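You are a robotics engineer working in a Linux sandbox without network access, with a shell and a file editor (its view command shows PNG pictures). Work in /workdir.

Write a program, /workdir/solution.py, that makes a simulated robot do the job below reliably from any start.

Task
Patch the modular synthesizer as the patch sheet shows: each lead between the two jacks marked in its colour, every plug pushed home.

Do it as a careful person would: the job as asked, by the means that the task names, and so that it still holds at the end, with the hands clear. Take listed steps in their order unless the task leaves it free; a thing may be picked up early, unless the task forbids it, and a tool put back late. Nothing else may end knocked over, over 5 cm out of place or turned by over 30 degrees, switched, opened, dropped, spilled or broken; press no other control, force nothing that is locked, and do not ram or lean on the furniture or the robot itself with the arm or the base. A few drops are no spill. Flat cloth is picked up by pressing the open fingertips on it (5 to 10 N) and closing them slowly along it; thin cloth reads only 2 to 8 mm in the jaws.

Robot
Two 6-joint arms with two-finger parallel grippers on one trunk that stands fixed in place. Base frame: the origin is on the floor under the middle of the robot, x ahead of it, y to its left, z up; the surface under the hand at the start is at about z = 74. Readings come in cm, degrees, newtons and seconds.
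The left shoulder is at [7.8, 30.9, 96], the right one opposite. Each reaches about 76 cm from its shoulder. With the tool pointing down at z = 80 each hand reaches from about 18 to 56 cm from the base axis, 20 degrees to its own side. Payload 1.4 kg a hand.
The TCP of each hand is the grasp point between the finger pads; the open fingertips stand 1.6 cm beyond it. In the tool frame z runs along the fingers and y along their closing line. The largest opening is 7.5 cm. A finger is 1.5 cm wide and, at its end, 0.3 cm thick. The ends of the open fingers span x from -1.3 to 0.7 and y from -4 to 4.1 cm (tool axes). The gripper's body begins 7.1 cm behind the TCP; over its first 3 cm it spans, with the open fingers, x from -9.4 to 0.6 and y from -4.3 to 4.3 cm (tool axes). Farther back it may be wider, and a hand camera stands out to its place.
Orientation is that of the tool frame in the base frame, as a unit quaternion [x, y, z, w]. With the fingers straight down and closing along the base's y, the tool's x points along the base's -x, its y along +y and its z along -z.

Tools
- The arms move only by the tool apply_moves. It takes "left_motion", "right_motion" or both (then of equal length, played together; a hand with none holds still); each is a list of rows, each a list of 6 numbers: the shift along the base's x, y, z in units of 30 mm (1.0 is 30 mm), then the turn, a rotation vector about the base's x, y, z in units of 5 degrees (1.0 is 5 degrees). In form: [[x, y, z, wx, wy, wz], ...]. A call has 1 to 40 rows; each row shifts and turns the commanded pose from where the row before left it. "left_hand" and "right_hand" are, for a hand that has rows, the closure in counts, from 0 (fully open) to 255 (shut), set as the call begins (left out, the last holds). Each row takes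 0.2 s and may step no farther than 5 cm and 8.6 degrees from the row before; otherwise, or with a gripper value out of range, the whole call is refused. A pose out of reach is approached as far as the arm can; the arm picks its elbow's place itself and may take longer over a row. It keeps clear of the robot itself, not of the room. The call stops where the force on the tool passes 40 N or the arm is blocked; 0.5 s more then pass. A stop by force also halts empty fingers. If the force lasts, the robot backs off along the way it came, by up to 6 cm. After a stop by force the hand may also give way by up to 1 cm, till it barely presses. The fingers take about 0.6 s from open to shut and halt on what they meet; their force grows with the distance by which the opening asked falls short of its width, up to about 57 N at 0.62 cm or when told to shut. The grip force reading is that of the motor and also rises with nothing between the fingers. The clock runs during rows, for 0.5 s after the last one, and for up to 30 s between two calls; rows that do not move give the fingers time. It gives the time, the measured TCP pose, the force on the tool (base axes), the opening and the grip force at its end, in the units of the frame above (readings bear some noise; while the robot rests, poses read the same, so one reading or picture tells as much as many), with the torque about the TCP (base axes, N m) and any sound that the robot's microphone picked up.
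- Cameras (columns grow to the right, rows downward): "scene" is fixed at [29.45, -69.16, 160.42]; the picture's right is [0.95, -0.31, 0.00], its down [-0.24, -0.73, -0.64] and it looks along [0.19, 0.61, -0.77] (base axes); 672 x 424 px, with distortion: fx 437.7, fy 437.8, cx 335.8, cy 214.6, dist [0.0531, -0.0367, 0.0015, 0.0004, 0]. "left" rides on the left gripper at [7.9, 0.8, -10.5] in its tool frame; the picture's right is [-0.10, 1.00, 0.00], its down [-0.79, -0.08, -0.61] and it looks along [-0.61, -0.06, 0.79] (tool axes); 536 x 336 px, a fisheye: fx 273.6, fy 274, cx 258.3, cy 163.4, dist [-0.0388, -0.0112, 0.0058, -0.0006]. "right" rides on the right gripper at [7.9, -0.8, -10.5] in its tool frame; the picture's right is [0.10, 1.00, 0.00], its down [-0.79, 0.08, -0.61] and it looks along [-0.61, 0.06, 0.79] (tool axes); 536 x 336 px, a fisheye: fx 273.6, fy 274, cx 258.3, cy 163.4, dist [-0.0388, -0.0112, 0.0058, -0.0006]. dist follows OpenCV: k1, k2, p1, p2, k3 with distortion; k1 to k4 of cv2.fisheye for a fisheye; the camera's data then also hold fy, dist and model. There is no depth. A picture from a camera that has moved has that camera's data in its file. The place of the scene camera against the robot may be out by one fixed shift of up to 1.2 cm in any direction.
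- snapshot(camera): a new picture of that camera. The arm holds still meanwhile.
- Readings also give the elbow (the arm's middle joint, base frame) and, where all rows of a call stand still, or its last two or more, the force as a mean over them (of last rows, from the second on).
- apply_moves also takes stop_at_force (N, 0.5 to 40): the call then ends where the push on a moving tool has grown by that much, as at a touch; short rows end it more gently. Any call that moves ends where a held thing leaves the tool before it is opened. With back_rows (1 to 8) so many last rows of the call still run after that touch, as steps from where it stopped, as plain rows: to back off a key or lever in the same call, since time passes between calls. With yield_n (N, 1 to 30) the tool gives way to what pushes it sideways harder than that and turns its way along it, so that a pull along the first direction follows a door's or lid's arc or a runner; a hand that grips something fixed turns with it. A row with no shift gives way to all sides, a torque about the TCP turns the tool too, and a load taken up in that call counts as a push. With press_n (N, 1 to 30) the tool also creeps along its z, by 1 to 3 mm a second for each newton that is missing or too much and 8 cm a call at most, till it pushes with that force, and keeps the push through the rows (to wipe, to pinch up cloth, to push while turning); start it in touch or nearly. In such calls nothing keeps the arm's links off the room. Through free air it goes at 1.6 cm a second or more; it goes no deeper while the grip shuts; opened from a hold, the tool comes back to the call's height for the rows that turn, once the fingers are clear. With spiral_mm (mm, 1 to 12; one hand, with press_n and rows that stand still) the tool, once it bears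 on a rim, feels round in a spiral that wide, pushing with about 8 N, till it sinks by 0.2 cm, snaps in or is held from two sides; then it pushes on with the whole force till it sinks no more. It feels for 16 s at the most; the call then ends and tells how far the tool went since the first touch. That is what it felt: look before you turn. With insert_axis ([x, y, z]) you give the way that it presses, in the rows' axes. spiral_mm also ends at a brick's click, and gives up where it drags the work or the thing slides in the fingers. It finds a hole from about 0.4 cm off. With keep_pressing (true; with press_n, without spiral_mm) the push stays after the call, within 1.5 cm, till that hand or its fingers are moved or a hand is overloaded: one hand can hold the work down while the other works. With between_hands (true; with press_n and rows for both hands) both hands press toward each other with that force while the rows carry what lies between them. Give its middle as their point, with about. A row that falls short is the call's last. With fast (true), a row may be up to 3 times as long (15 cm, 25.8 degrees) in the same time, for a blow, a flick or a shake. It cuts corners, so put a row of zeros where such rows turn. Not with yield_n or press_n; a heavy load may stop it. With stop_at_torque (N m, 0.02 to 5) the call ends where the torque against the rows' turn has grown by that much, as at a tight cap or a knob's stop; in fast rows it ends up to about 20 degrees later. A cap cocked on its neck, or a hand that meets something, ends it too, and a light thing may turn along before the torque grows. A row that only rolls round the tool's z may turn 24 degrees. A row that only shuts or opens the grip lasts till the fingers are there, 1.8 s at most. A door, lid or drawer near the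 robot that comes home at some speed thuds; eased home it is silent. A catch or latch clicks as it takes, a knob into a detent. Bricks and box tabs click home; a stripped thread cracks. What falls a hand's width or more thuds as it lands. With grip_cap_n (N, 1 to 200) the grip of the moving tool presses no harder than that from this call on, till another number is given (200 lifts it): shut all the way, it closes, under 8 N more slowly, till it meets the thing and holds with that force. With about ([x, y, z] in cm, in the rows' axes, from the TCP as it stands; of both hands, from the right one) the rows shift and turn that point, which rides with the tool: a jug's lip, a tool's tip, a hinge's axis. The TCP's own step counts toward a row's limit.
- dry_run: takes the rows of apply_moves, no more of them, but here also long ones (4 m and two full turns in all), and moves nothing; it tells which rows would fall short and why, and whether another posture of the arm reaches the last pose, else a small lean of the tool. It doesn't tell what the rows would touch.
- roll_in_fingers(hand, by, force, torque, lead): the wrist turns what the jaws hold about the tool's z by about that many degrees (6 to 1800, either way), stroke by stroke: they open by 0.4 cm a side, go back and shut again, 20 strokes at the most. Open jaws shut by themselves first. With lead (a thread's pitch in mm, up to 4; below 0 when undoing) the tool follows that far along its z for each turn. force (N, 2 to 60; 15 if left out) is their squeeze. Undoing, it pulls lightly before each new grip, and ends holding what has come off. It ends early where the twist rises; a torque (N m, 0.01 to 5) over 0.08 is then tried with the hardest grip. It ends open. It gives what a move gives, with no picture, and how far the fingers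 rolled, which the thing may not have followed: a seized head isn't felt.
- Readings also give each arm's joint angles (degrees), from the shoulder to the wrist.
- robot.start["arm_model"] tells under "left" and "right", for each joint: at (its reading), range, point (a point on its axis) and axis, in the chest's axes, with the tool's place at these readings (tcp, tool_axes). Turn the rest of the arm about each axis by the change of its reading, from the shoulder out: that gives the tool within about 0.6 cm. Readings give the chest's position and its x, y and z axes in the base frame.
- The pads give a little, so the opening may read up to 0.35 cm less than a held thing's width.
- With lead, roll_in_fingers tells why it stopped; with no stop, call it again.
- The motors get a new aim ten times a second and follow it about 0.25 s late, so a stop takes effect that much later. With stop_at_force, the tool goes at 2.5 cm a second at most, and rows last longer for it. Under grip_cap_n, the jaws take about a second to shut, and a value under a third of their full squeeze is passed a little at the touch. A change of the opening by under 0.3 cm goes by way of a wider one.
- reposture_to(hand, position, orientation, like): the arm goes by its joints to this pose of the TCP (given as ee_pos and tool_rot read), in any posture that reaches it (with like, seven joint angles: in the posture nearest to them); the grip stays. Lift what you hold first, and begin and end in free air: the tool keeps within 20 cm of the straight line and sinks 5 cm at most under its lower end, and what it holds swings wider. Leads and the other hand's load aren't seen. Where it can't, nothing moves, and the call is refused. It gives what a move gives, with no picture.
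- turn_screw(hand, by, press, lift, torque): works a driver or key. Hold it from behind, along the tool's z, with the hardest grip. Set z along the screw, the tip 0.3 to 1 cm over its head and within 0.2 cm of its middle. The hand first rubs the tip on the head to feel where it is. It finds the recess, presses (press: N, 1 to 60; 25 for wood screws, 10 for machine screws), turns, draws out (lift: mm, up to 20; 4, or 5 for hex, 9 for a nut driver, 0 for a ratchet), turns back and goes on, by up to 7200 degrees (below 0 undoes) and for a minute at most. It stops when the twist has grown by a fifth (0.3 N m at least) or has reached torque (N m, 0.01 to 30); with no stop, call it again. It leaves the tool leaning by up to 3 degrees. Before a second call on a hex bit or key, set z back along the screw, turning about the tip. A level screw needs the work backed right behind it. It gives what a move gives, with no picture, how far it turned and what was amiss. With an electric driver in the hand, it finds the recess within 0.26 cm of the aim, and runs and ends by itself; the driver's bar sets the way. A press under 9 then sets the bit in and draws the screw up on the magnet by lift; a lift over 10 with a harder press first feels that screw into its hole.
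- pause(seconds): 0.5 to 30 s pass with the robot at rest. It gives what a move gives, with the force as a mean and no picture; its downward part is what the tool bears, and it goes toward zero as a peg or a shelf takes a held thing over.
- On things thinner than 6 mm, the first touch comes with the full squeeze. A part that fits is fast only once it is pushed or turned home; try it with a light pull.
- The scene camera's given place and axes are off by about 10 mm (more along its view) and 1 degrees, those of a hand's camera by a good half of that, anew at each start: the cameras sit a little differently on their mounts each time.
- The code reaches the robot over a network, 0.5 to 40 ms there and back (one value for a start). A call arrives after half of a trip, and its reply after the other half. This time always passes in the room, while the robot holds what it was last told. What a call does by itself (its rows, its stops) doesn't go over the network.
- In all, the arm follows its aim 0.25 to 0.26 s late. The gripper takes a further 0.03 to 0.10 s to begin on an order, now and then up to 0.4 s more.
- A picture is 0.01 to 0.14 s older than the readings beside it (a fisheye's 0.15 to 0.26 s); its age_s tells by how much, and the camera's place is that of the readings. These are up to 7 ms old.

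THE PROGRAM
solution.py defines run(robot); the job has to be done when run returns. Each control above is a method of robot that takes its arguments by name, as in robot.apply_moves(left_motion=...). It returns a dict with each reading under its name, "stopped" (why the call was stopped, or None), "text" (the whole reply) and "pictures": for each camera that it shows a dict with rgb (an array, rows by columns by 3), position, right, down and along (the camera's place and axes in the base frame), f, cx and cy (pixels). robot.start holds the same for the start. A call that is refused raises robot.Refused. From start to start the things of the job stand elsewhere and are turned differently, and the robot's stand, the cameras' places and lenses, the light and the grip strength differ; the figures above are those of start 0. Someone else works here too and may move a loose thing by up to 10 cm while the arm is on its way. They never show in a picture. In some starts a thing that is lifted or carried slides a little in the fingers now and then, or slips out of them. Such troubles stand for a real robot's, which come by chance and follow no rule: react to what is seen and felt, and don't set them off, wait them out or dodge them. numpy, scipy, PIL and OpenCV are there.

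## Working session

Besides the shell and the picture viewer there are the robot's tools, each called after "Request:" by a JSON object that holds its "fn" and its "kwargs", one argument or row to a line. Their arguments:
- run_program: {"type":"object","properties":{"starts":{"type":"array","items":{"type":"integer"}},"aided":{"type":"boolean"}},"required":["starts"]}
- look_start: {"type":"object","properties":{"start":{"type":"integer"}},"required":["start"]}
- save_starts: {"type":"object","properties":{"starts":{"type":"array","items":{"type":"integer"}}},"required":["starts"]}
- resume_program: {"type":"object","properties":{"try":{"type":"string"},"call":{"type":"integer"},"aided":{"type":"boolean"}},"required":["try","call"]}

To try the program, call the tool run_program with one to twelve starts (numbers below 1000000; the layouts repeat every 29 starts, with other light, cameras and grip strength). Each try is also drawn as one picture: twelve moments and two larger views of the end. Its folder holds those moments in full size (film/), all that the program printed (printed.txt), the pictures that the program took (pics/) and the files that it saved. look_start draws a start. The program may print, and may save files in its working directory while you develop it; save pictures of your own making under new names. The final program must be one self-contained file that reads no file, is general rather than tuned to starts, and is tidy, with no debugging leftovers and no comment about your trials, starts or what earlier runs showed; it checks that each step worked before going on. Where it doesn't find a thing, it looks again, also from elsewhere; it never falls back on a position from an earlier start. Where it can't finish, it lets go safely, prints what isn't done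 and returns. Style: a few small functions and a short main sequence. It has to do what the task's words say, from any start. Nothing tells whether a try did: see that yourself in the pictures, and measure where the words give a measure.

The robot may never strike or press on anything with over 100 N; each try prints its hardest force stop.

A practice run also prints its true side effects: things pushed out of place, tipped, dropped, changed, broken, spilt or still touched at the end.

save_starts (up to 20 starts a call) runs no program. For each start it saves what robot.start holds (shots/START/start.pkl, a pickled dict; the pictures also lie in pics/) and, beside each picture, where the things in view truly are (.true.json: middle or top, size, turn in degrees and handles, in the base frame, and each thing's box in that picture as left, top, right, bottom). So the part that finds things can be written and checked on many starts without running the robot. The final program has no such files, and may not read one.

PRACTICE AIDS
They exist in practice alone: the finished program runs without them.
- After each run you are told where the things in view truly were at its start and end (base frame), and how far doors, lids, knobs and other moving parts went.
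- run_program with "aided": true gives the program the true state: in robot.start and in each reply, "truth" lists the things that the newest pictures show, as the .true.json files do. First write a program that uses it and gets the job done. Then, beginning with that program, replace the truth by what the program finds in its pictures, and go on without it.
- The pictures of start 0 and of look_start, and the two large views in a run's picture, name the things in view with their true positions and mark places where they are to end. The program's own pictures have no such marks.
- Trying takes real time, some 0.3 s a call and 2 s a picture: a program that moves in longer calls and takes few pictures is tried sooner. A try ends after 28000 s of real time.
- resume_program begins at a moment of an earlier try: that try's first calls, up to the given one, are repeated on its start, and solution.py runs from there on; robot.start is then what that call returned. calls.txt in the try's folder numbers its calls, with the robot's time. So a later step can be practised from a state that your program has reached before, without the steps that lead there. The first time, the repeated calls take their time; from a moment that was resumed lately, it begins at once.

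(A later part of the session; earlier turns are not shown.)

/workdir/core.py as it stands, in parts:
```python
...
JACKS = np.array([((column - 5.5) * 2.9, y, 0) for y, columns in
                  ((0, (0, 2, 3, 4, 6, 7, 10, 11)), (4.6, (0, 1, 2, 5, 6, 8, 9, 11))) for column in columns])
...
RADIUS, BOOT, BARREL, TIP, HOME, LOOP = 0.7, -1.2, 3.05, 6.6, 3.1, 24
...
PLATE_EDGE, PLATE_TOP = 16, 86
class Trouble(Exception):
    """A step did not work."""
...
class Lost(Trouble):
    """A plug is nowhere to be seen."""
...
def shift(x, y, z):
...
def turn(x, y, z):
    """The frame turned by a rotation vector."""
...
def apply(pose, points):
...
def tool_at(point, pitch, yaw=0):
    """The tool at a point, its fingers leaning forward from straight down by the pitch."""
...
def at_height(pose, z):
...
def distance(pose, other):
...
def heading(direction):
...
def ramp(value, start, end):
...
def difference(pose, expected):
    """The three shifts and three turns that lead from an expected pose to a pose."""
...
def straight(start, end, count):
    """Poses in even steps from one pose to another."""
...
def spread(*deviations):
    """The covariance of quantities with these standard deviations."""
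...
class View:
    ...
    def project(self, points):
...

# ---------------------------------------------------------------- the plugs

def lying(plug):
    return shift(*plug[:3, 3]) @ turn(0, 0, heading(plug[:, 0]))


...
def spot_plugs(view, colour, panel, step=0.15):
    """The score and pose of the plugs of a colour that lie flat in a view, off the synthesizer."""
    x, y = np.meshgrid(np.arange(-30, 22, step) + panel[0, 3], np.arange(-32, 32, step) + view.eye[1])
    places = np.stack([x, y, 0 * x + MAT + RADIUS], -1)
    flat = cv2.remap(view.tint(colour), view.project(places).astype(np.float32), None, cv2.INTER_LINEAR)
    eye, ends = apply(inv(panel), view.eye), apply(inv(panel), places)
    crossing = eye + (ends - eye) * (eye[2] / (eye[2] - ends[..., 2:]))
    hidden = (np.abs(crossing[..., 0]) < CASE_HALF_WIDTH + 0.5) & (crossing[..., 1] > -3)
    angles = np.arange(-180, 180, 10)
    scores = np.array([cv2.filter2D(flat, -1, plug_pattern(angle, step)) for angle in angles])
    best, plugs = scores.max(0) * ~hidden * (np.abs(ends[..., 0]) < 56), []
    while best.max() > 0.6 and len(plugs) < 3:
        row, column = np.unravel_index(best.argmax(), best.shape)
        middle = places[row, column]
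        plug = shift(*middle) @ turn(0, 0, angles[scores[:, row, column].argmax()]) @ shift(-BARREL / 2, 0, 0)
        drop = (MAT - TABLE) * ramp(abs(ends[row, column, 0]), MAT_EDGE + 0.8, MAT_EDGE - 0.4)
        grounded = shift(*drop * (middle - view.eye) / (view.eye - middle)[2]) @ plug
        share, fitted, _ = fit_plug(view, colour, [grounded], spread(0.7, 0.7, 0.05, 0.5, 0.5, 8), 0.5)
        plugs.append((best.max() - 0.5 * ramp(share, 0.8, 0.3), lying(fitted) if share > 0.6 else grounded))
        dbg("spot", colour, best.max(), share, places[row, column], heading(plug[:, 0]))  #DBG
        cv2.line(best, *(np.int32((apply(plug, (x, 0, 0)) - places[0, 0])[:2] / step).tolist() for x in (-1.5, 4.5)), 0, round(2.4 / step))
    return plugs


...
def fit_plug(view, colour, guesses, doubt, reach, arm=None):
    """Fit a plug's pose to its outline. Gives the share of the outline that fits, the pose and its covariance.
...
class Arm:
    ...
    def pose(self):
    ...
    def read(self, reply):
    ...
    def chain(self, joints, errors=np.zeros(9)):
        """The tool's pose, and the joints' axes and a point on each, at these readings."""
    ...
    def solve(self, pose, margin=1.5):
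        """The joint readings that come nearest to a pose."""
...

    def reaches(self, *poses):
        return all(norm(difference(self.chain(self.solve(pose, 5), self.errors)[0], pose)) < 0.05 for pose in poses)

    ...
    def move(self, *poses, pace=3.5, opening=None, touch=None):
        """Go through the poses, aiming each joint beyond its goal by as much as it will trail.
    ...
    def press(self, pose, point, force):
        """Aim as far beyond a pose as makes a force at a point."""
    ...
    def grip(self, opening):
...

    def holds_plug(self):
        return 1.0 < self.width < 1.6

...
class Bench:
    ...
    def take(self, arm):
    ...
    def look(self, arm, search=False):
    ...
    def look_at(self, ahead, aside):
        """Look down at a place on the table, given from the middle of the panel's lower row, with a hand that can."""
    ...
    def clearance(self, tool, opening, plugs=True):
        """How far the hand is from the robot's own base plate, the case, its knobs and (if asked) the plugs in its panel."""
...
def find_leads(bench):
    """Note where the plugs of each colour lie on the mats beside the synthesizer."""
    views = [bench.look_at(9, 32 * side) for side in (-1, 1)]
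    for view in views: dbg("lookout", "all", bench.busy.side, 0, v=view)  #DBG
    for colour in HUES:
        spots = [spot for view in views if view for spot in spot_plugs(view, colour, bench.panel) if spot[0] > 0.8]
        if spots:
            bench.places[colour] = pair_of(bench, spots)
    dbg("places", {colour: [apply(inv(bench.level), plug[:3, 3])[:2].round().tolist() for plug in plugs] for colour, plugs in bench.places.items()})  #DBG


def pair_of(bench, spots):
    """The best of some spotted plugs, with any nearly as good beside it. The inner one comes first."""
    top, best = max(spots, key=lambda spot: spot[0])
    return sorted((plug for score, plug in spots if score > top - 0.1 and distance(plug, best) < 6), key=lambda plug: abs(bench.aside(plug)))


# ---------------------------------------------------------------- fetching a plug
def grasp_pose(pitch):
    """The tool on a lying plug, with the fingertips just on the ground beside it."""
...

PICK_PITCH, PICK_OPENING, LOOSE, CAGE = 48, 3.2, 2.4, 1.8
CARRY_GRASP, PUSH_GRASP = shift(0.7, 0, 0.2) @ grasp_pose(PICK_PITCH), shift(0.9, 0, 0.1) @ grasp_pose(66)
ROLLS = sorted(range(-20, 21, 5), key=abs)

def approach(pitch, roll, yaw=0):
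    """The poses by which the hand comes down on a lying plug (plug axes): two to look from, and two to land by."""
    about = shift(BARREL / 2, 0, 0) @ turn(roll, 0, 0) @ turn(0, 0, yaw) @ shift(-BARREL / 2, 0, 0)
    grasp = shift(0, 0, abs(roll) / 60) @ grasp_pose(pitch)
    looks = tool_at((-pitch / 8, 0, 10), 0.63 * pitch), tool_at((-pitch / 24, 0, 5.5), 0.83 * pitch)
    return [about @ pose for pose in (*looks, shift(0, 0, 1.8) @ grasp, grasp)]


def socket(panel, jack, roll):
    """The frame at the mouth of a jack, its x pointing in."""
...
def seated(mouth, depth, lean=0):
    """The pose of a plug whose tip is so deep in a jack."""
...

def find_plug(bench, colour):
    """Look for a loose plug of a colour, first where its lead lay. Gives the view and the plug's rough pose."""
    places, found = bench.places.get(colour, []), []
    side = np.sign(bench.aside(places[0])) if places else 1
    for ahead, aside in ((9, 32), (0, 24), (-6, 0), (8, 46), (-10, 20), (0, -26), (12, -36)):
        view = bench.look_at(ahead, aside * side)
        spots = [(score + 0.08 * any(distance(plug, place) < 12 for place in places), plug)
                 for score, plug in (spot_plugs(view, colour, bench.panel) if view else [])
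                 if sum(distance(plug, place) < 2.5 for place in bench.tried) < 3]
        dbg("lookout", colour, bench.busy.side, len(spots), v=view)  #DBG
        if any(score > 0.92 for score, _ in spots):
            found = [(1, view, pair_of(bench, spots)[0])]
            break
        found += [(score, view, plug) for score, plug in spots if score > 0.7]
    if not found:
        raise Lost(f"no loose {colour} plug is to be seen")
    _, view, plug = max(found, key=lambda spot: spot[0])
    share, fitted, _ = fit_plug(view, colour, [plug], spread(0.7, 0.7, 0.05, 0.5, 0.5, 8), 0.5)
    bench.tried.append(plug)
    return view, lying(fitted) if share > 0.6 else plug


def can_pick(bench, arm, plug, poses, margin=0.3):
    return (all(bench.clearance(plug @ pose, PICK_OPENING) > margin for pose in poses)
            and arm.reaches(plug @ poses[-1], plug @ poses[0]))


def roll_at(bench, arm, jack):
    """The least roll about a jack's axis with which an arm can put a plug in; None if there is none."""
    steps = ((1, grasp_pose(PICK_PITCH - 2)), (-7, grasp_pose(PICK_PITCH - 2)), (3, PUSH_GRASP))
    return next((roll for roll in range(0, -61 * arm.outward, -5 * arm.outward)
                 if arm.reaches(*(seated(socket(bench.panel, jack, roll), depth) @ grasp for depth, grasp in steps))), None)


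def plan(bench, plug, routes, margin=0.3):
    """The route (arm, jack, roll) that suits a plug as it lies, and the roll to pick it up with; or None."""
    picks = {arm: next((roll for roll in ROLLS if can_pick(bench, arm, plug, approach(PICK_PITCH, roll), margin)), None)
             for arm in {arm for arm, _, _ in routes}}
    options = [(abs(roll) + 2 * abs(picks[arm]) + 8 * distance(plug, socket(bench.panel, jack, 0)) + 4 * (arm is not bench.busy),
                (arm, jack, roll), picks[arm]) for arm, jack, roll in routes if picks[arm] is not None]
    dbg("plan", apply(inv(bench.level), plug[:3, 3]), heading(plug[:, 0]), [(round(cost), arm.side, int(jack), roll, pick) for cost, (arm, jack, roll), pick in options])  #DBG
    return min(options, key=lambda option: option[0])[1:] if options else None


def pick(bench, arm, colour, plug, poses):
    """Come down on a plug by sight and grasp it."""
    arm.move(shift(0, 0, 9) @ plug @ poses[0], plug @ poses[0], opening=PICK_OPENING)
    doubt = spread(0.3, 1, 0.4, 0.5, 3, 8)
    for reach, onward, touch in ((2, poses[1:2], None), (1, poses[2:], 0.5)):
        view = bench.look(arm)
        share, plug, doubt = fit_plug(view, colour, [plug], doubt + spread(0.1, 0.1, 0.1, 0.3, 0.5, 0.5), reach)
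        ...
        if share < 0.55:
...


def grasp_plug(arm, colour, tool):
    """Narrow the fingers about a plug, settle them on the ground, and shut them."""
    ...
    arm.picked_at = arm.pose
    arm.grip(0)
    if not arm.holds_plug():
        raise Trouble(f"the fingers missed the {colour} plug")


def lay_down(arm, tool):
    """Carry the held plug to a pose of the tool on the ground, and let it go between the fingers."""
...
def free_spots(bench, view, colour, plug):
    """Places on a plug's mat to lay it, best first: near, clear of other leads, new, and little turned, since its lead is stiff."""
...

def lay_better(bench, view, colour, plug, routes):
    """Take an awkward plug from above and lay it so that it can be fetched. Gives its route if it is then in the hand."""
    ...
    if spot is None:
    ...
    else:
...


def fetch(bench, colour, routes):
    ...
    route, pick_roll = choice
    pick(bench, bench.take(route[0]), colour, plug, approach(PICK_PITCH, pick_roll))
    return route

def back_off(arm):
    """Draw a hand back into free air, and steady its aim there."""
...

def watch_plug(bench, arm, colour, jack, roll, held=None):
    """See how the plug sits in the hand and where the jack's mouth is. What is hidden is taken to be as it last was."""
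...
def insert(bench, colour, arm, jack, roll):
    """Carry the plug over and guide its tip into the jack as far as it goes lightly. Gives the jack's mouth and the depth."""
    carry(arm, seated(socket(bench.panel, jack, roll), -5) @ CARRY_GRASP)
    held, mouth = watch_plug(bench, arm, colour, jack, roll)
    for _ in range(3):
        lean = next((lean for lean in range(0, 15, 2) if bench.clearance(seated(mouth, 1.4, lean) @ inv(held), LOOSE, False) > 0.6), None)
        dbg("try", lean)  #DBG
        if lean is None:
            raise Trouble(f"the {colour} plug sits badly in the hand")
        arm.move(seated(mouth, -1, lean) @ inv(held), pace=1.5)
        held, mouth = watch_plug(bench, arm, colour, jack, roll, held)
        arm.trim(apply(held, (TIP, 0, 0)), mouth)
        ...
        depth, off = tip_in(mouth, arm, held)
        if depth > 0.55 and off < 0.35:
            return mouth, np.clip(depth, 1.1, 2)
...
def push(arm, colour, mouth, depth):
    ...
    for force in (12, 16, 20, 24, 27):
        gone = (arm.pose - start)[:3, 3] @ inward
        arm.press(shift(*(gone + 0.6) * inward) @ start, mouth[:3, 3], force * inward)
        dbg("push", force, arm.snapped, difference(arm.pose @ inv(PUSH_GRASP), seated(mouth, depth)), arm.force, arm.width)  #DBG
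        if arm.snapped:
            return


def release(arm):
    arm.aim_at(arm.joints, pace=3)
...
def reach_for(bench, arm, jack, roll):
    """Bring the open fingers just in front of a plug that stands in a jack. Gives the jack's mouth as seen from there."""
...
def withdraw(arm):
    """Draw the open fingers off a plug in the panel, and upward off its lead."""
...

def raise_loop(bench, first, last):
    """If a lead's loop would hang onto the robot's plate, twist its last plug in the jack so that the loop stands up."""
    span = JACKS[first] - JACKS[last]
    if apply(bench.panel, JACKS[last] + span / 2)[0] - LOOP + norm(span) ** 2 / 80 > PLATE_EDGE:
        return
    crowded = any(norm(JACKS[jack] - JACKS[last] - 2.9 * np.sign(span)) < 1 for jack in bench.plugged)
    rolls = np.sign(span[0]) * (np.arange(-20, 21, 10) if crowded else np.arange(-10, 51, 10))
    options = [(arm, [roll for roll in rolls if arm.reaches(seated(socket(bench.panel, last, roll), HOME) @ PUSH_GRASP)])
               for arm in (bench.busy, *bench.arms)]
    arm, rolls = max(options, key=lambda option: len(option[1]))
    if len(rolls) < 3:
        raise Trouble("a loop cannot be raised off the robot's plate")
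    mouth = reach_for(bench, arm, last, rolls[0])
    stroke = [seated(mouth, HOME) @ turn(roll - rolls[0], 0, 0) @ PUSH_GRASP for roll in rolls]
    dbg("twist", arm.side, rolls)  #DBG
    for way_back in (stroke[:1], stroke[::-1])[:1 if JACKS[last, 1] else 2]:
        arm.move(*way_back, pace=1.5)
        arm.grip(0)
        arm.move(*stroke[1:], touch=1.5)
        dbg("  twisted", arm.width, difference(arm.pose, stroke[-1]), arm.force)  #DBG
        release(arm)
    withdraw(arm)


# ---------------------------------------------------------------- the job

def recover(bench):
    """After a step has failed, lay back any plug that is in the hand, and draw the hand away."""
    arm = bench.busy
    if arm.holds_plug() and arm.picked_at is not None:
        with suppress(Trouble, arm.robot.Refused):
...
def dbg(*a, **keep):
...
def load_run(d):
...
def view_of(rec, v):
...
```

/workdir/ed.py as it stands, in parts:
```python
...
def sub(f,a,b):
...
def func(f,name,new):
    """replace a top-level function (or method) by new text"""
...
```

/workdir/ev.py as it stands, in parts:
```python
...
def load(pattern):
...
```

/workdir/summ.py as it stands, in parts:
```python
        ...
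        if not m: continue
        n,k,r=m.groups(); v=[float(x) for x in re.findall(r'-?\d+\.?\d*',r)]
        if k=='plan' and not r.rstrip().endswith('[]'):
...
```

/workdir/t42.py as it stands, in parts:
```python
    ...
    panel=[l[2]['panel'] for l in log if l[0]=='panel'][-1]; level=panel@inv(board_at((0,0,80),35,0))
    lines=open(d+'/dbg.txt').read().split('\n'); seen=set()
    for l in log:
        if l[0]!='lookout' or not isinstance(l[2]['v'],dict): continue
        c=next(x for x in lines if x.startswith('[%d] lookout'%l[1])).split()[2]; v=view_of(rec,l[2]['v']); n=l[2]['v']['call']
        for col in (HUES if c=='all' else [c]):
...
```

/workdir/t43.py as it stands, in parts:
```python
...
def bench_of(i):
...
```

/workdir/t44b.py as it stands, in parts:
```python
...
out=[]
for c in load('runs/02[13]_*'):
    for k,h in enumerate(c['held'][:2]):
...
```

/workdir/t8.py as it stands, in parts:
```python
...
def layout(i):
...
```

```bash
cd /workdir; python3 - <<'E'
from ed import *
sub(P,"while best.max() > 0.6 and len(plugs) < 3:","while best.max() > 0.5 and len(plugs) < 6:")
sub(P,"plugs.append((best.max() - 0.5 * ramp(share, 0.8, 0.3), lying(fitted)","plugs.append((0.3 * best.max() + 0.7 * share, lying(fitted)")
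sub(B,'''        spots = [spot for view in views if view for spot in spot_plugs(view, colour, bench.panel) if spot[0] > 0.8]
        if spots:
            bench.places[colour] = pair_of(bench, spots)''','''        spots = [spot for view in views if view for spot in spot_plugs(view, colour, bench.panel) if spot[0] > SURE]
        if spots:
            bench.places[colour] = pair_of(bench, spots)''')
func(B,'pair_of','''
def pair_of(bench, spots):
    """The best of some spotted plugs, with any beside it. The inner one comes first."""
    _, best = max(spots, key=lambda spot: spot[0])
    return sorted((plug for _, plug in spots if distance(plug, best) < 6), key=lambda plug: abs(bench.aside(plug)))
''')
sub(P,'''# ---------------------------------------------------------------- the plugs
''','''# ---------------------------------------------------------------- the plugs

SURE, LIKELY = 0.8, 0.62  # scores of a spotted plug

''')
sub(A,'''    def reaches(self, *poses):
        return all(norm(difference(self.chain(self.solve(pose, 5), self.errors)[0], pose)) < 0.05 for pose in poses)''','''    def reaches(self, *poses, margin=5):
        return all(norm(difference(self.chain(self.solve(pose, margin), self.errors)[0], pose)) < 0.05 for pose in poses)''')
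func(A,'holds_plug','''
    def holds_plug(self, by_barrel=True):
        return (1.0 if by_barrel else 0.3) < self.width < 1.6
''')
sub(F,'''PICK_PITCH, PICK_OPENING, LOOSE, CAGE = 48, 3.2, 2.4, 1.8
CARRY_GRASP, PUSH_GRASP = shift(0.7, 0, 0.2) @''','''PICK_PITCH, WIDE, LOOSE, CAGE = 48, 3.2, 2.4, 1.8
CARRY_GRASP, PUSH_GRASP = shift(0.95, 0, 0.2) @''')
func(F,'approach','''
def approach(pitch, roll, yaw=0, along=0):
    """The poses by which the hand comes down on a lying plug (plug axes): two to look from, and two to land by."""
    about = shift(along + 1.25, 0, 0) @ turn(roll, 0, 0) @ turn(0, 0, yaw) @ shift(-1, 0, 0)
    grasp = shift(0, 0, abs(roll) / 60) @ grasp_pose(pitch)
    looks = tool_at((-pitch / 8, 0, 10), 0.63 * pitch), tool_at((-pitch / 24, 0, 5.5), 0.83 * pitch)
    return [about @ pose for pose in (*looks, shift(0, 0, 1.8) @ grasp, grasp)]
''')
func(F,'find_plug','''
def find_plug(bench, colour):
    """Look for a loose plug of a colour, first where its lead lay. Gives the view and the plug's pose."""
    places, found = bench.places.get(colour, []), []
    side = np.sign(bench.aside(places[0])) if places else 1
    for ahead, aside in ((9, 32), (0, 24), (-6, 0), (8, 46), (-10, 20), (0, -26), (12, -36)):
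        view = bench.look_at(ahead, aside * side)
        spots = [(score, plug) for score, plug in (spot_plugs(view, colour, bench.panel) if view else [])
                 if score > LIKELY and sum(distance(plug, place) < 2.5 for place in bench.tried) < 3]
        dbg("lookout", colour, bench.busy.side, len(spots), v=view)  #DBG
        if any(score > SURE for score, _ in spots):
            found = [(1, view, pair_of(bench, [spot for spot in spots if spot[0] > SURE])[0])]
            break
        found += [(score, view, plug) for score, plug in spots]
    if not found:
        raise Lost(f"no loose {colour} plug is to be seen")
    _, view, plug = max(found, key=lambda spot: spot[0])
    bench.tried.append(plug)
    return view, plug
''')
func(F,'can_pick','''
def can_pick(bench, arm, plug, poses, opening, margin):
    return all(bench.clearance(plug @ pose, opening) > margin for pose in poses) and arm.reaches(plug @ poses[-1], plug @ poses[0])
''')
func(F,'roll_at','''
def roll_at(bench, arm, jack):
    """The roll about a jack's axis with which an arm can put a plug in, leaning it a little; None if there is none."""
    for roll, lean in sorted(product(range(0, -61 * arm.outward, -5 * arm.outward), (-2, 1, 4)), key=lambda pair: abs(pair[0]) + 5 * pair[1]):
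        mouth = socket(bench.panel, jack, roll)
        if arm.reaches(*(seated(mouth, depth, lean) @ CARRY_GRASP for depth in (-1, 1)), seated(mouth, HOME) @ PUSH_GRASP):
            return roll
    return None
''')
sub(F,"approach(PICK_PITCH, roll), margin)), None)","approach(PICK_PITCH, roll), WIDE, margin)), None)")
sub(F,"def pick(bench, arm, colour, plug, poses):","def pick(bench, arm, colour, plug, poses, opening):")
sub(F,"plug @ poses[0], opening=PICK_OPENING)","plug @ poses[0], opening=opening)")
sub(F,'''    arm.grip(0)
    if not arm.holds_plug():
        raise Trouble(f"the fingers missed''','''    arm.grip(0)
    if not arm.holds_plug(by_barrel=False):
        raise Trouble(f"the fingers missed''')
func(F,'lay_better','''
def awkward_grasp(bench, plug, spot, arms):
    """The plainest way to take a plug from above and lay it on a spot: arm, approach, and the turn that it is laid with."""
    for margin, along, arm, yaw, roll, pitch in product((0.3, -0.2), (0, 1, 1.9, 4), arms, (0, 180), (0, 10, -10, 20, -20, 30, -30), (20, 0, -15)):
        poses = approach(pitch, roll, yaw, along)
        if can_pick(bench, arm, plug, poses, LOOSE, margin):
            for twist in (0, 35, -35, 70, -70):
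                if can_pick(bench, arm, spot @ turn(0, 0, twist), poses[-1:], LOOSE, 0.3):
                    dbg("relay", arm.side, "margin", margin, "along", along, "yaw", yaw, "roll", roll, "pitch", pitch, "twist", twist, spot[:3, 3], heading(spot[:, 0]))  #DBG
                    return arm, poses, twist
    raise Trouble("no hand gets at a plug")


def lay_better(bench, view, colour, plug, routes):
    """Move an awkward plug to where it can be fetched. Gives its route if it is then in the hand.

    Its lead would pull it back, so the fingers stay about it while they turn to their new grasp.
    """
    goals = ((spot, plan(bench, spot, routes, margin=1.5)) for spot in free_spots(bench, view, colour, plug))
    spot, (route, pick_roll) = next((goal for goal in goals if goal[1]), (None, (None, None)))
    if spot is None:
        raise Trouble(f"there is no place to fetch the {colour} plug from")
    arm, poses, twist = awkward_grasp(bench, plug, spot, sorted(bench.arms, key=lambda arm: arm is not route[0]))
    pick(bench, bench.take(arm), colour, plug, poses, LOOSE)
    laid, by_barrel = spot @ turn(0, 0, twist) @ poses[-1], arm.holds_plug()
    lay_down(arm, laid)
    view = bench.look(arm)
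    share, plug, _ = fit_plug(view, colour, [spot], spread(1, 0.3, 0.1, 0.5, 1, 5), 1.5, arm)
    tool = lying(plug) @ approach(PICK_PITCH, pick_roll)[-1]
    dbg("laid", share, difference(plug, spot), v=view, tool=arm.pose, plug=plug, colour=colour, width=arm.width)  #DBG
    if share < 0.6 or not by_barrel or arm is not route[0] or abs(difference(tool, laid)[5]) > 30:
        back_off(arm)
        return None
    arm.move(*straight(laid, tool, 4), pace=1, touch=1)
    grasp_plug(arm, colour, tool)
    return route
''')
sub(F,"colour, plug, approach(PICK_PITCH, pick_roll))\n    return route","colour, plug, approach(PICK_PITCH, pick_roll), WIDE)\n    return route")

func(J,'watch_plug','''
def fit_held(view, colour, arm):
    """The share of the held plug's outline that fits, and its pose. Seen end-on, a tilt in the fingers must show plainly."""
    guesses = [arm.pose @ inv(CARRY_GRASP) @ shift(-along, 0, 0) for along in (0, -0.7, 0.7, -1.4, 1.4)]
    tilted = [guess @ turn(0, tilt, 0) for guess in guesses for tilt in sorted(range(-16, 17, 4), key=abs)]
    plain, free = (fit_plug(view, colour, poses, spread(1, 0.08, 0.3, 0.5, play, 1), 0.6, arm)[:2] for poses, play in ((guesses, 0.7), (tilted, 8)))
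    end_on = norm(apply(inv(plain[1]), view.eye)[1:]) < 2
    return free if free[0] > plain[0] + (0.18 if end_on else -0.05) else plain


def watch_plug(bench, arm, colour, jack, roll, held=None):
    """See how the plug sits in the hand and where the jack's mouth is. What is hidden is taken to be as it last was."""
    if not arm.holds_plug():
        raise Trouble(f"the {colour} plug has slipped out")
    view = bench.look(arm)
    share, plug = fit_held(view, colour, arm)
    grasp = inv(plug) @ arm.pose  #DBG
    dbg("held", share, view.located, arm.width, grasp[:3, 3], np.degrees(np.arcsin(grasp[0, [2, 1]])), "tip", apply(inv(socket(view.panel, jack, roll)) @ plug, (TIP, 0, 0)), v=view, tool=arm.pose, plug=plug, colour=colour, width=arm.width)  #DBG
    if held is None and (share < 0.3 or not view.located):
        raise Trouble(f"the {colour} plug and its jack are not in sight")
    return inv(arm.pose) @ plug if held is None or share > 0.6 else held, socket(view.panel, jack, roll)
''')
func(J,'carry','''
def poise(bench, arm, mouth, held, depth):
    """The tool that holds a plug so far from its jack, leaning it no more than the knobs and the arm's reach demand."""
    for lean in range(0, 15, 2):
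        tool, deeper = (seated(mouth, depth + further, lean) @ inv(held) for further in (0, 2.4))
        if bench.clearance(deeper, LOOSE, False) > 0.6 and arm.reaches(tool, deeper, margin=3):
            dbg("try" if depth > -2 else "poise", lean)  #DBG
            return tool
    raise Trouble("the hand cannot bring a plug to its jack")


def carry(bench, arm, jack, roll):
    """Lift the held plug straight off the ground, and take it in front of the knobs to its jack, so low as to drag its lead little."""
    if not arm.holds_plug():
        raise Trouble("a plug sits badly in the hand")
    tool = poise(bench, arm, socket(bench.panel, jack, roll), inv(CARRY_GRASP), -5)
    lifted, height = shift(0, 0, 6) @ arm.pose, 98 if JACKS[jack, 1] else 92.5
    back = np.clip(apply(inv(bench.level), lifted[:3, 3])[0] - 1, 0, 12)
    start, end = shift(-back, 0, 0) @ at_height(lifted, height - 2) @ turn(0, 10, 0), shift(-2, 0, 0) @ at_height(tool, height)
    arm.move(*straight(arm.pose, lifted, 3), start, *straight(start, end, 3), tool, pace=2.5)
''')
sub(J,"    carry(arm, seated(socket(bench.panel, jack, roll), -5) @ CARRY_GRASP)\n","    carry(bench, arm, jack, roll)\n")
sub(J,'''        lean = next((lean for lean in range(0, 15, 2) if bench.clearance(seated(mouth, 1.4, lean) @ inv(held), LOOSE, False) > 0.6), None)
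        dbg("try", lean)  #DBG
        if lean is None:
            raise Trouble(f"the {colour} plug sits badly in the hand")
        arm.move(seated(mouth, -1, lean) @ inv(held), pace=1.5)
''','''        arm.move(poise(bench, arm, mouth, held, -1), pace=1.5)
''')
sub(J,"        if depth > 0.55 and off < 0.35:","        if depth > 0.55 and off < 0.35 or depth > 0.75 and off < 0.8:")
sub(J,'''        gone = (arm.pose - start)[:3, 3] @ inward
''','''        gone, home = (arm.pose - start)[:3, 3] @ inward, arm.snapped
''')
sub(J,'''        if arm.snapped:
            return


def release''','''        if home or arm.snapped and force >= 20:
            return


def release''')
func(J,'raise_loop','''
def raise_loop(bench, first, last):
    """If a lead's loop would hang onto the robot's plate, twist its last plug in the jack so that the loop stands up."""
    span = JACKS[first] - JACKS[last]
    overhang = PLATE_EDGE + LOOP - norm(span) ** 2 / 80 - apply(bench.panel, JACKS[last] + span / 2)[0]
    if overhang < 0:
        return
    crowded = any(norm(JACKS[jack] - JACKS[last] - 2.9 * np.sign(span)) < 1 for jack in bench.plugged)
    rolls = np.sign(span[0]) * (np.arange(-20, 21, 10) if crowded else np.arange(-10, 51, 10))
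    options = [(arm, [roll for roll in rolls if arm.reaches(seated(socket(bench.panel, last, roll), HOME) @ PUSH_GRASP)])
               for arm in (bench.busy, *bench.arms)]
    arm, rolls = max(options, key=lambda option: len(option[1]))
    if len(rolls) < 3:
        raise Trouble("a loop cannot be raised off the robot's plate")
    twist = (55 if JACKS[last, 1] else 95) + 10 * overhang
    mouth = reach_for(bench, arm, last, rolls[0])
    stroke = [seated(mouth, HOME) @ turn(roll - rolls[0], 0, 0) @ PUSH_GRASP for roll in rolls]
    dbg("twist", arm.side, rolls, twist)  #DBG
    way_back = stroke[:1]
    while twist > 15:
        poses = stroke[:round(twist / 10) + 1]
        arm.move(*way_back, pace=1.5)
        arm.grip(0)
        arm.move(*poses[1:], touch=1.5)
        dbg("  twisted", arm.width, difference(arm.pose, poses[-1]), arm.force)  #DBG
        arm.press(poses[-1], mouth[:3, 3], 16 * mouth[:3, 0])
        release(arm)
        twist, way_back = twist - 10 * (len(poses) - 1), poses[::-1]
    withdraw(arm)
''')
sub(J,"    if arm.holds_plug() and arm.picked_at is not None:","    if arm.holds_plug(by_barrel=False) and arm.picked_at is not None:")
E
grep -n "PICK_OPENING" src/*.py; python3 build.py; cat > t45.py <<'E'
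from t43 import *
import core,time
R=[]; core.dbg=lambda *a,**k: R.append(a) if a[0]=='relay' else None
for i in (17,13,10):
    b=bench_of(i); spot=b.level@shift(2,27.5,75.6)@turn(0,0,20); t=time.time()
    for ahead in (-4,0,5,10):
        s='%d a%3d'%(i,ahead)
        for aside,h in ((19.6,0),(19.6,20),(19.6,40),(20.5,0),(20.5,20),(21.5,0),(21,-15)):
            plug=b.level@shift(ahead,aside,74.7 if aside<20.6 else 75.6)@turn(0,0,h)
            try: awkward_grasp(b,plug,spot,b.arms); r=R[-1]; s+=' | %s m%.1f a%.0f y%d r%d p%d t%d'%(r[1][0],r[3],r[5],r[7],r[9],r[11],r[13])
            except Trouble: s+=' | none'
        print(s,flush=True)
    print(time.time()-t)
for i in (7,17,27,10,25):
    b=bench_of(i); print(i,[(j,[roll_at(b,a,j) for a in b.arms]) for j in (8,9,10,11,12,13,14,15)])
E
python3 t45.py
```

```text
17 a -4 | none | l m0.3 a4 y0 r-20 p20 t0 | l m0.3 a1 y0 r-10 p-15 t70 | l m0.3 a0 y0 r-30 p20 t0 | l m0.3 a0 y0 r0 p20 t0 | l m0.3 a0 y0 r-10 p20 t0 | l m0.3 a0 y0 r-20 p20 t0
17 a  0 | none | l m0.3 a4 y0 r-30 p20 t0 | l m0.3 a1 y0 r-20 p-15 t70 | l m-0.2 a0 y0 r-20 p20 t0 | l m0.3 a0 y0 r-20 p0 t35 | l m0.3 a0 y0 r-20 p20 t0 | none
17 a  5 | none | l m0.3 a4 y0 r-30 p20 t0 | l m0.3 a1 y0 r-30 p0 t35 | l m-0.2 a0 y0 r-30 p20 t0 | l m0.3 a1 y0 r-30 p20 t0 | l m0.3 a0 y0 r-20 p20 t0 | none
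17 a 10 | none | l m-0.2 a2 y0 r-30 p20 t0 | none | none | l m0.3 a1 y0 r-30 p20 t0 | none | none
8.063788175582886
13 a -4 | none | l m0.3 a2 y0 r-30 p-15 t35 | l m0.3 a1 y0 r-10 p-15 t35 | l m0.3 a0 y0 r-30 p20 t0 | l m0.3 a0 y0 r0 p20 t0 | l m0.3 a0 y0 r-10 p20 t0 | l m0.3 a0 y0 r-20 p20 t0
13 a  0 | none | l m0.3 a4 y0 r-20 p0 t0 | l m0.3 a1 y0 r-20 p-15 t35 | l m-0.2 a0 y0 r-20 p20 t0 | l m0.3 a0 y0 r-20 p0 t0 | l m0.3 a0 y0 r-20 p20 t0 | l m0.3 a0 y0 r-30 p20 t0
13 a  5 | none | l m0.3 a4 y0 r-20 p0 t0 | l m0.3 a1 y0 r-20 p-15 t35 | l m-0.2 a0 y0 r-30 p20 t0 | l m0.3 a0 y0 r-30 p0 t0 | l m0.3 a0 y0 r-20 p20 t0 | none
13 a 10 | none | l m0.3 a4 y0 r-30 p20 t0 | l m0.3 a2 y0 r-20 p0 t0 | l m-0.2 a0 y0 r-30 p20 t0 | l m0.3 a1 y0 r-30 p20 t0 | l m0.3 a0 y0 r-20 p20 t0 | l m-0.2 a1 y0 r-20 p20 t0
4.0240888595581055
10 a -4 | none | l m0.3 a2 y0 r-30 p-15 t0 | l m0.3 a1 y0 r-10 p-15 t0 | l m0.3 a0 y0 r-30 p20 t0 | l m0.3 a0 y0 r0 p20 t0 | l m0.3 a0 y0 r-10 p20 t0 | l m0.3 a0 y0 r-20 p20 t0
10 a  0 | none | l m0.3 a2 y0 r-30 p-15 t0 | l m0.3 a1 y0 r-20 p-15 t0 | l m-0.2 a0 y0 r-20 p20 t0 | l m0.3 a0 y0 r-20 p0 t0 | l m0.3 a0 y0 r-20 p20 t0 | l m0.3 a0 y0 r-30 p20 t0
10 a  5 | none | l m0.3 a4 y0 r-20 p0 t0 | l m0.3 a1 y0 r-20 p-15 t0 | l m-0.2 a0 y0 r-30 p20 t0 | l m0.3 a0 y0 r-30 p0 t0 | l m0.3 a0 y0 r-20 p20 t0 | l m0.3 a0 y0 r-30 p20 t0
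10 a 10 | none | l m0.3 a4 y0 r-30 p20 t0 | l m0.3 a1 y0 r-30 p-15 t0 | l m-0.2 a0 y0 r-30 p20 t0 | l m0.3 a0 y0 r-30 p0 t0 | l m0.3 a0 y0 r-20 p20 t0 | l m0.3 a0 y0 r-30 p20 t0
2.949650764465332
7 [(8, [-35, None]), (9, [0, None]), (10, [0, None]), (11, [-5, None]), (12, [-30, None]), (13, [-30, 50]), (14, [-30, 50]), (15, [-35, 40])]
17 [(8, [-55, None]), (9, [-50, None]), (10, [-45, None]), (11, [-40, None]), (12, [-40, None]), (13, [-40, None]), (14, [-40, None]), (15, [-45, 60])]
27 [(8, [0, None]), (9, [0, None]), (10, [0, None]), (11, [0, None]), (12, [0, None]), (13, [0, 50]), (14, [0, 45]), (15, [-20, 35])]
10 [(8, [-25, 50]), (9, [-25, 45]), (10, [-30, 45]), (11, [-40, 35]), (12, [-45, 35]), (13, [-50, 35]), (14, [-55, 35]), (15, [None, 35])]
25 [(8, [-20, None]), (9, [-20, None]), (10, [-25, None]), (11, [-30, 60]), (12, [-30, 55]), (13, [-35, 55]), (14, [-40, 50]), (15, [-50, 50])]
```

```bash
cd /workdir; python3 - <<'E'
from t8 import *
for i,d in ((17,'runs/023_start46'),(10,'runs/023_start68'),(2,'runs/023_start31')):
    print(i,sorted(k for k in layout(i) if k[0] in('yellow','blue')))
    log,rec=load_run(d); T=[l for l in log if l[0]=='truth'][:12]
    print(sorted({(t['name'],tuple(t['centre'])) for l in T for t in l[2] if t['name'] in('yellow plug','blue plug')}))
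E
```

```text
17 [('blue', (49.2, -8.5, 75.6)), ('blue', (49.3, -12.7, 75.6)), ('yellow', (52.4, 38.4, 75.6)), ('yellow', (52.4, 42.6, 75.6))]
[('blue plug', (49.2, -8.5, 75.6)), ('blue plug', (49.3, -12.7, 75.6)), ('yellow plug', (52.4, 38.4, 75.6)), ('yellow plug', (52.4, 42.6, 75.6))]
10 [('blue', (57.8, -29.2, 75.6)), ('blue', (58.0, -33.4, 75.6)), ('yellow', (54.9, 22.0, 75.6)), ('yellow', (55.0, 17.8, 75.6))]
[('blue plug', (57.8, -29.2, 75.6)), ('blue plug', (58.0, -33.4, 75.6)), ('yellow plug', (54.9, 22.0, 75.6)), ('yellow plug', (55.0, 17.8, 75.6))]
2 [('blue', (41.1, -9.3, 75.6)), ('blue', (41.5, -13.5, 75.6)), ('yellow', (43.0, 42.7, 75.6)), ('yellow', (43.2, 38.5, 75.6))]
[('blue plug', (41.1, -9.3, 75.6)), ('blue plug', (41.5, -13.5, 75.6)), ('yellow plug', (43.0, 42.7, 75.6)), ('yellow plug', (43.2, 38.5, 75.6))]
```

```bash
cd /workdir; python3 - <<'E'
import pickle
P=pickle.load(open('tmp/panels.pkl','rb')); P[17]=[8.1,48.5,15.2]; pickle.dump(P,open('tmp/panels.pkl','wb'))
E
cat rp.sh; ./rp.sh runs/023_start35 85 2>&1 | tail -5; grep -v "move\|errors\|marks\|spot\|trim" dbg.txt | cut -c1-170 | tail -40
```

```text
#!/bin/bash
# rp.sh run N : offline replay with the present code
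mkdir -p /workdir/tmp/rp; cd /workdir/tmp/rp; REPLAY="('/workdir/$1',$2)" python3 -c "
import sys; sys.path.insert(0,'/workdir')
import core
try: core.run(None)
except core.EndOfReplay: print('end')"
real time 12 s, cpu 12 s
endgrep: dbg.txt: No such file or directory
```

```bash
cd /workdir; grep -v "move\|errors\|marks\|spot\|trim" tmp/rp/dbg.txt | cut -c1-170 | tail -22; cat > t46.py <<'E'
"""fit of the laid plug on recorded views"""
from t40 import *
import glob
class A: pass
for d in sorted(glob.glob('runs/02[13]_*')):
    log,rec=load_run(d); lines=open(d+'/dbg.txt').read().split('\n'); truth={l[1]:l[2] for l in log if l[0]=='truth'}
    for l in log:
        if l[0]=='laid':
            v=view_of(rec,l[2]['v']); a=A(); a.pose=l[2]['tool']; a.width=1.8
            r=[x for x in lines if '] relay' in x and int(x[1:x.index(']')])<l[1]][-1]
            import re; n=[float(x) for x in re.findall(r'-?\d+\.?\d*',r[r.index('relay'):])]
            spot=shift(*n[1:4])@turn(0,0,n[4]); col=[x for x in lines if '] lookout' in x and int(x[1:x.index(']')])<l[1]][-1].split()[2]
            s,p,_=fit_plug(v,col,[spot],spread(1,.3,.1,.5,1,5),1.5,a)
            nxt=[x for x in lines if '] held' in x and int(x[1:x.index(']')])>l[1]][0]
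            print(d,l[1],col,'%.2f'%s,difference(p,spot).round(2),nxt[:70])
E
python3 t46.py
```

```text
[53] plug 0.97 [35.34 50.95 75.62] [-0.    2.89  0.  ] 28.53
[56] poise 0
[58] held 0.86 True 1.26 [ 1.37 -0.03  0.93] [51.46 -0.29] tip [-5.76  0.18  0.16]
[58] try 4
[60] held 0.89 True 1.26 [ 1.32 -0.02  0.93] [52.01 -0.49] tip [-0.87  0.15 -0.39]
[64] held 0.86 True 1.26 [ 1.33 -0.02  0.93] [51.61 -0.65] tip [ 0.56 -0.04 -0.09]
[65] stir 2.00 [ 0.52  0.04 -0.08]
[66] stir 2.50 [ 0.52  0.04 -0.08]
[67] stir 3.00 [ 0.52  0.08 -0.08]
[68] stir 3.50 [ 0.52  0.08 -0.08]
[69] stir 4.00 [ 0.49  0.09 -0.11]
[70] stir 4.50 [ 0.51  0.1  -0.16]
[71] stir 5.00 [ 0.48  0.15 -0.2 ]
[72] stir 5.50 [ 0.45  0.16 -0.24]
[73] held 0.90 True 1.26 [ 1.32 -0.02  0.94] [51.49 -0.76] tip [ 0.58 -0.04 -0.08]
[76] regrip [-0.06  0.01 -0.01 -0.05  0.28 -0.09]
[78] push 12 False [ 0.83 -0.14  0.07 -0.51 -0.3  -0.09] [-9.4  1.1  7.9] 1.31
[79] push 16 False [ 1.35 -0.16  0.15 -0.32  0.28  0.03] [-9.9  1.8 11.2] 1.31
[80] push 20 True [ 2.07 -0.15  0.15 -0.16 -0.02 -0.07] [-8.7 -0.4 15.8] 1.31
[82] HOME yellow 4
[85] reach_for True
[85] twist left [np.float64(10.0), np.float64(-0.0), np.float64(-10.0), np.float64(-20.0), np.float64(-30.0), np.float64(-40.0), np.float64(-50.0)] 156.14
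runs/021_start29 55 yellow 0.27 [-0.83 -0.17  0.02 -0.   -0.07 -0.89] [61] held 0.96 True 1.31 [ 1.46 -0.01  0.97] [49.29  0.05] tip [-6.36 
runs/021_start32 341 green 0.34 [-0.78 -0.32  0.01 -0.    0.01  6.75] [347] held 0.68 True 1.32 [0.68 0.09 1.15] [49.3  -0.25] tip [-5.49 -0
runs/023_start35 222 blue 0.97 [ -0.49   0.4    0.1   -0.    -0.44 -12.13] [229] held 0.96 True 1.28 [ 1.82 -0.01  1.04] [51.49 -0.49] tip [-6.3 
runs/023_start42 55 yellow 0.43 [-0.04 -0.12 -0.01 -0.    0.09 -2.25] [62] held 0.65 True 1.26 [-0.11 -0.02  0.98] [50.87  0.36] tip [-4.57 
runs/023_start68 729 yellow 0.41 [-0.63 -0.5   0.03 -0.    0.15  3.08] [735] held 0.91 True 1.29 [ 0.99 -0.    1.  ] [49.56  0.54] tip [-5.65
```

```bash
cd /workdir; grep "^\[\(58\|60\|64\|66\)\] held" runs/023_start35/dbg.txt; cat t41.py; cat >> t46.py <<'E'
            pts,edges,w,g,score=v.fit; c=v.project(apply(p,(1.5,0,0))); x0,y0=int(c[0])-50,int(c[1])-55
            im=cv2.resize(np.uint8(v.rgb[y0:y0+110,x0:x0+100]),None,fx=3,fy=3,interpolation=cv2.INTER_CUBIC)
            for q,e,ww in zip(pts,edges,w):
                cv2.circle(im,tuple(np.int32((q-(x0,y0)+.5)*3)),1,(255,255,255) if ww>0 else (0,0,0),-1)
                if ww>0: cv2.circle(im,tuple(np.int32((e-(x0,y0)+.5)*3)),1,(255,0,255),-1)
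            IM.append(im); print(round(score,2),g[w>0].round(1))
cv2.imwrite('tmp/m.png',np.hstack(IM)[...,::-1])
E
sed -i 's/^class A: pass/class A: pass\nIM=[]/' t46.py; python3 t46.py | cut -c1-200
```

```text
[58] held 0.86 True 1.26 [ 1.36 -0.03  0.93] [51.45 -0.29] tip [-5.75  0.18  0.16]
[60] held 0.89 True 1.26 [ 1.32 -0.02  0.93] [52.01 -0.48] tip [-0.87  0.15 -0.39]
[64] held 0.86 True 1.26 [ 1.32 -0.02  0.94] [51.6  -0.65] tip [ 0.56 -0.04 -0.09]
from ev import *
from tools import *
import core
core.dbg=lambda *a,**k:None
class Ar: pass
def inhand(c,h,fit=None):
    a=Ar(); a.pose=h['tool']; a.width=h['width']
    guesses = [a.pose @ inv(CARRY_GRASP) @ shift(-along, 0, 0) @ turn(0, tilt, 0) for along in (0, -0.7, 0.7, 1.4, 2.1) for tilt in sorted(range(-16, 17, 4), key=abs)]
    return fit_plug(h['view'],c['colour'],guesses,spread(1,.08,.3,.5,8,1),.6,a)
if __name__=='__main__':
  ims=[]
  for spec in sys.argv[1:]:
    d,ns=spec.split(':'); ns=list(map(int,ns.split(',')))
    for c in load('runs/'+d):
        for h in c['held']:
            if h['n'] in ns:
                s,p,_=inhand(c,h); im=fitpic(h['view'],32,5)
                t=p@turn(0,tilt_err(p,h),0) if h['true'] is not None else p
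                cv2.putText(im,'%d s%.2f %.0f true %.0f'%(h['n'],s,pitch_of(p,h['tool']),pitch_of(t,h['tool'])),(3,14),0,.5,(0,255,255)); ims.append(im)
  mont(ims,'tmp/m.png',4)
runs/021_start29 55 yellow 0.27 [-0.83 -0.17  0.02 -0.   -0.07 -0.89] [61] held 0.96 True 1.31 [ 1.46 -0.01  0.97] [49.29  0.05] tip [-6.36 
0.53 [-0.3 -0.   0.1  0.  -0.1  0.2  1.4 -0.3 -0.4  0.2 -0.3 -0. ]
runs/021_start32 341 green 0.34 [-0.78 -0.32  0.01 -0.    0.01  6.75] [347] held 0.68 True 1.32 [0.68 0.09 1.15] [49.3  -0.25] tip [-5.49 -0
0.55 [ 0.7 -0.2 -0.1 -0.1  0.   0.   0.1 -0.3  0.1  0.7  0.  -1.  -0.4]
runs/023_start35 222 blue 0.97 [ -0.49   0.4    0.1   -0.    -0.44 -12.13] [229] held 0.96 True 1.28 [ 1.82 -0.01  1.04] [51.49 -0.49] tip [-6.3 
0.64 [-0.2 -0.  -0.1 -0.   0.2 -0.2  0.2  0.7  0.4  0.1  0.  -0.2 -0.2 -0.4
 -0.2 -0.1  0.1  0.4  0.2 -0.   0.  -0.2 -0.1 -0.  -0.   0.1 -0.3 -0.3
  0. ]
runs/023_start42 55 yellow 0.43 [-0.04 -0.12 -0.01 -0.    0.09 -2.25] [62] held 0.65 True 1.26 [-0.11 -0.02  0.98] [50.87  0.36] tip [-4.57 
0.65 [-0.   0.2  0.3  0.4 -0.2 -0.6 -0.4 -0.2  0.7  0.1  0. ]
runs/023_start68 729 yellow 0.41 [-0.63 -0.5   0.03 -0.    0.15  3.08] [735] held 0.91 True 1.29 [ 0.99 -0.    1.  ] [49.56  0.54] tip [-5.65
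0.58 [ 0.   0.1  0.1 -0.1 -0.1 -0.1  0.3  1.2 -0.  -0.1 -0.1  0.1]
```

View /workdir/tmp/m.png

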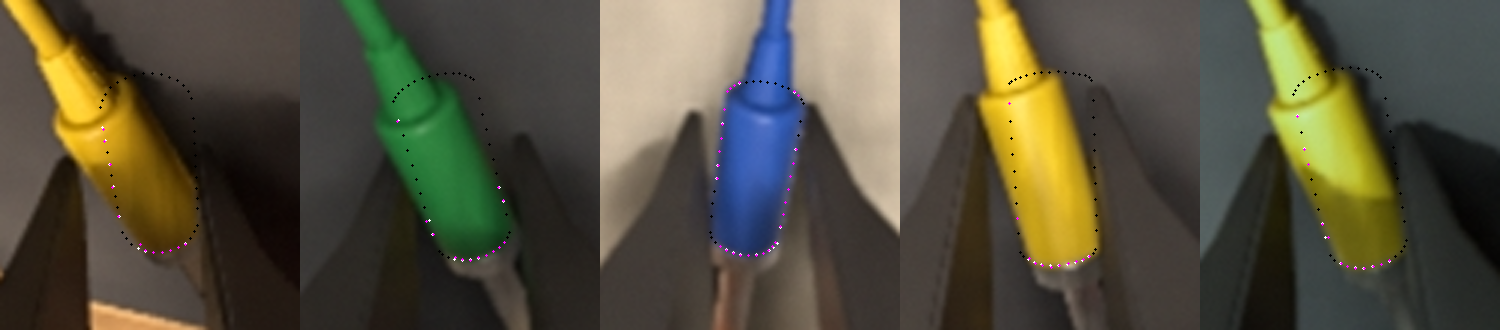

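```bash
cd /workdir; python3 - <<'E'
from ed import *
sub(J,'''    end_on = norm(apply(inv(plain[1]), view.eye)[1:]) < 2
    return free if free[0] > plain[0] + (0.18 if end_on else -0.05) else plain''','''    return free if free[0] > plain[0] + 0.15 else plain''')
sub(J,"Seen end-on, a tilt in the fingers must show plainly.","It is seen almost end-on, so a tilt must show plainly.")
sub(F,'''    share, plug, _ = fit_plug(view, colour, [spot], spread(1, 0.3, 0.1, 0.5, 1, 5), 1.5, arm)
    tool = lying(plug) @ approach(PICK_PITCH, pick_roll)[-1]
''','''    guesses = [spot @ turn(0, 0, skew) for skew in sorted(range(-32, 33, 8), key=abs)]
    share, plug, _ = fit_plug(view, colour, guesses, spread(1, 0.5, 0.1, 0.5, 1, 20), 1.5, arm)
    tool = spot @ shift(*apply(inv(spot) @ plug, (0.7, 0, 0))[:2] - (0.7, 0), 0) @ approach(PICK_PITCH, pick_roll)[-1]
''')
E
python3 build.py; sed -i 's/\[spot\],spread(1,.3,.1,.5,1,5)/[spot@turn(0,0,k) for k in sorted(range(-32,33,8),key=abs)],spread(1,.5,.1,.5,1,20)/' t46.py; python3 t46.py | grep runs | cut -c1-200
```

```text
runs/021_start29 55 yellow 0.87 [-0.65 -1.03  0.05  0.    1.08 19.  ] [61] held 0.96 True 1.31 [ 1.46 -0.01  0.97] [49.29  0.05] tip [-6.36 
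runs/021_start32 341 green 0.88 [-0.61 -0.69 -0.06 -0.    0.73 15.04] [347] held 0.68 True 1.32 [0.68 0.09 1.15] [49.3  -0.25] tip [-5.49 -0
runs/023_start35 222 blue 0.97 [ -0.49   0.41   0.1   -0.    -0.47 -12.25] [229] held 0.96 True 1.28 [ 1.82 -0.01  1.04] [51.49 -0.49] tip [-6.3 
runs/023_start42 55 yellow 0.96 [ 2.000e-02 -6.700e-01  1.000e-02  0.000e+00  2.600e-01  1.185e+01] [62] held 0.65 True 1.26 [-0.11 -0.02  0.98] [50.87  0.36] tip [-4.57 
runs/023_start68 729 yellow 0.96 [-4.400e-01 -1.090e+00 -5.000e-02 -1.000e-02  1.300e-01  1.664e+01] [735] held 0.91 True 1.29 [ 0.99 -0.    1.  ] [49.56  0.54] tip [-5.65
```

```bash
cd /workdir; python3 build.py; rm -rf src_024; cp -r src src_024
```

```text
(no output)
```

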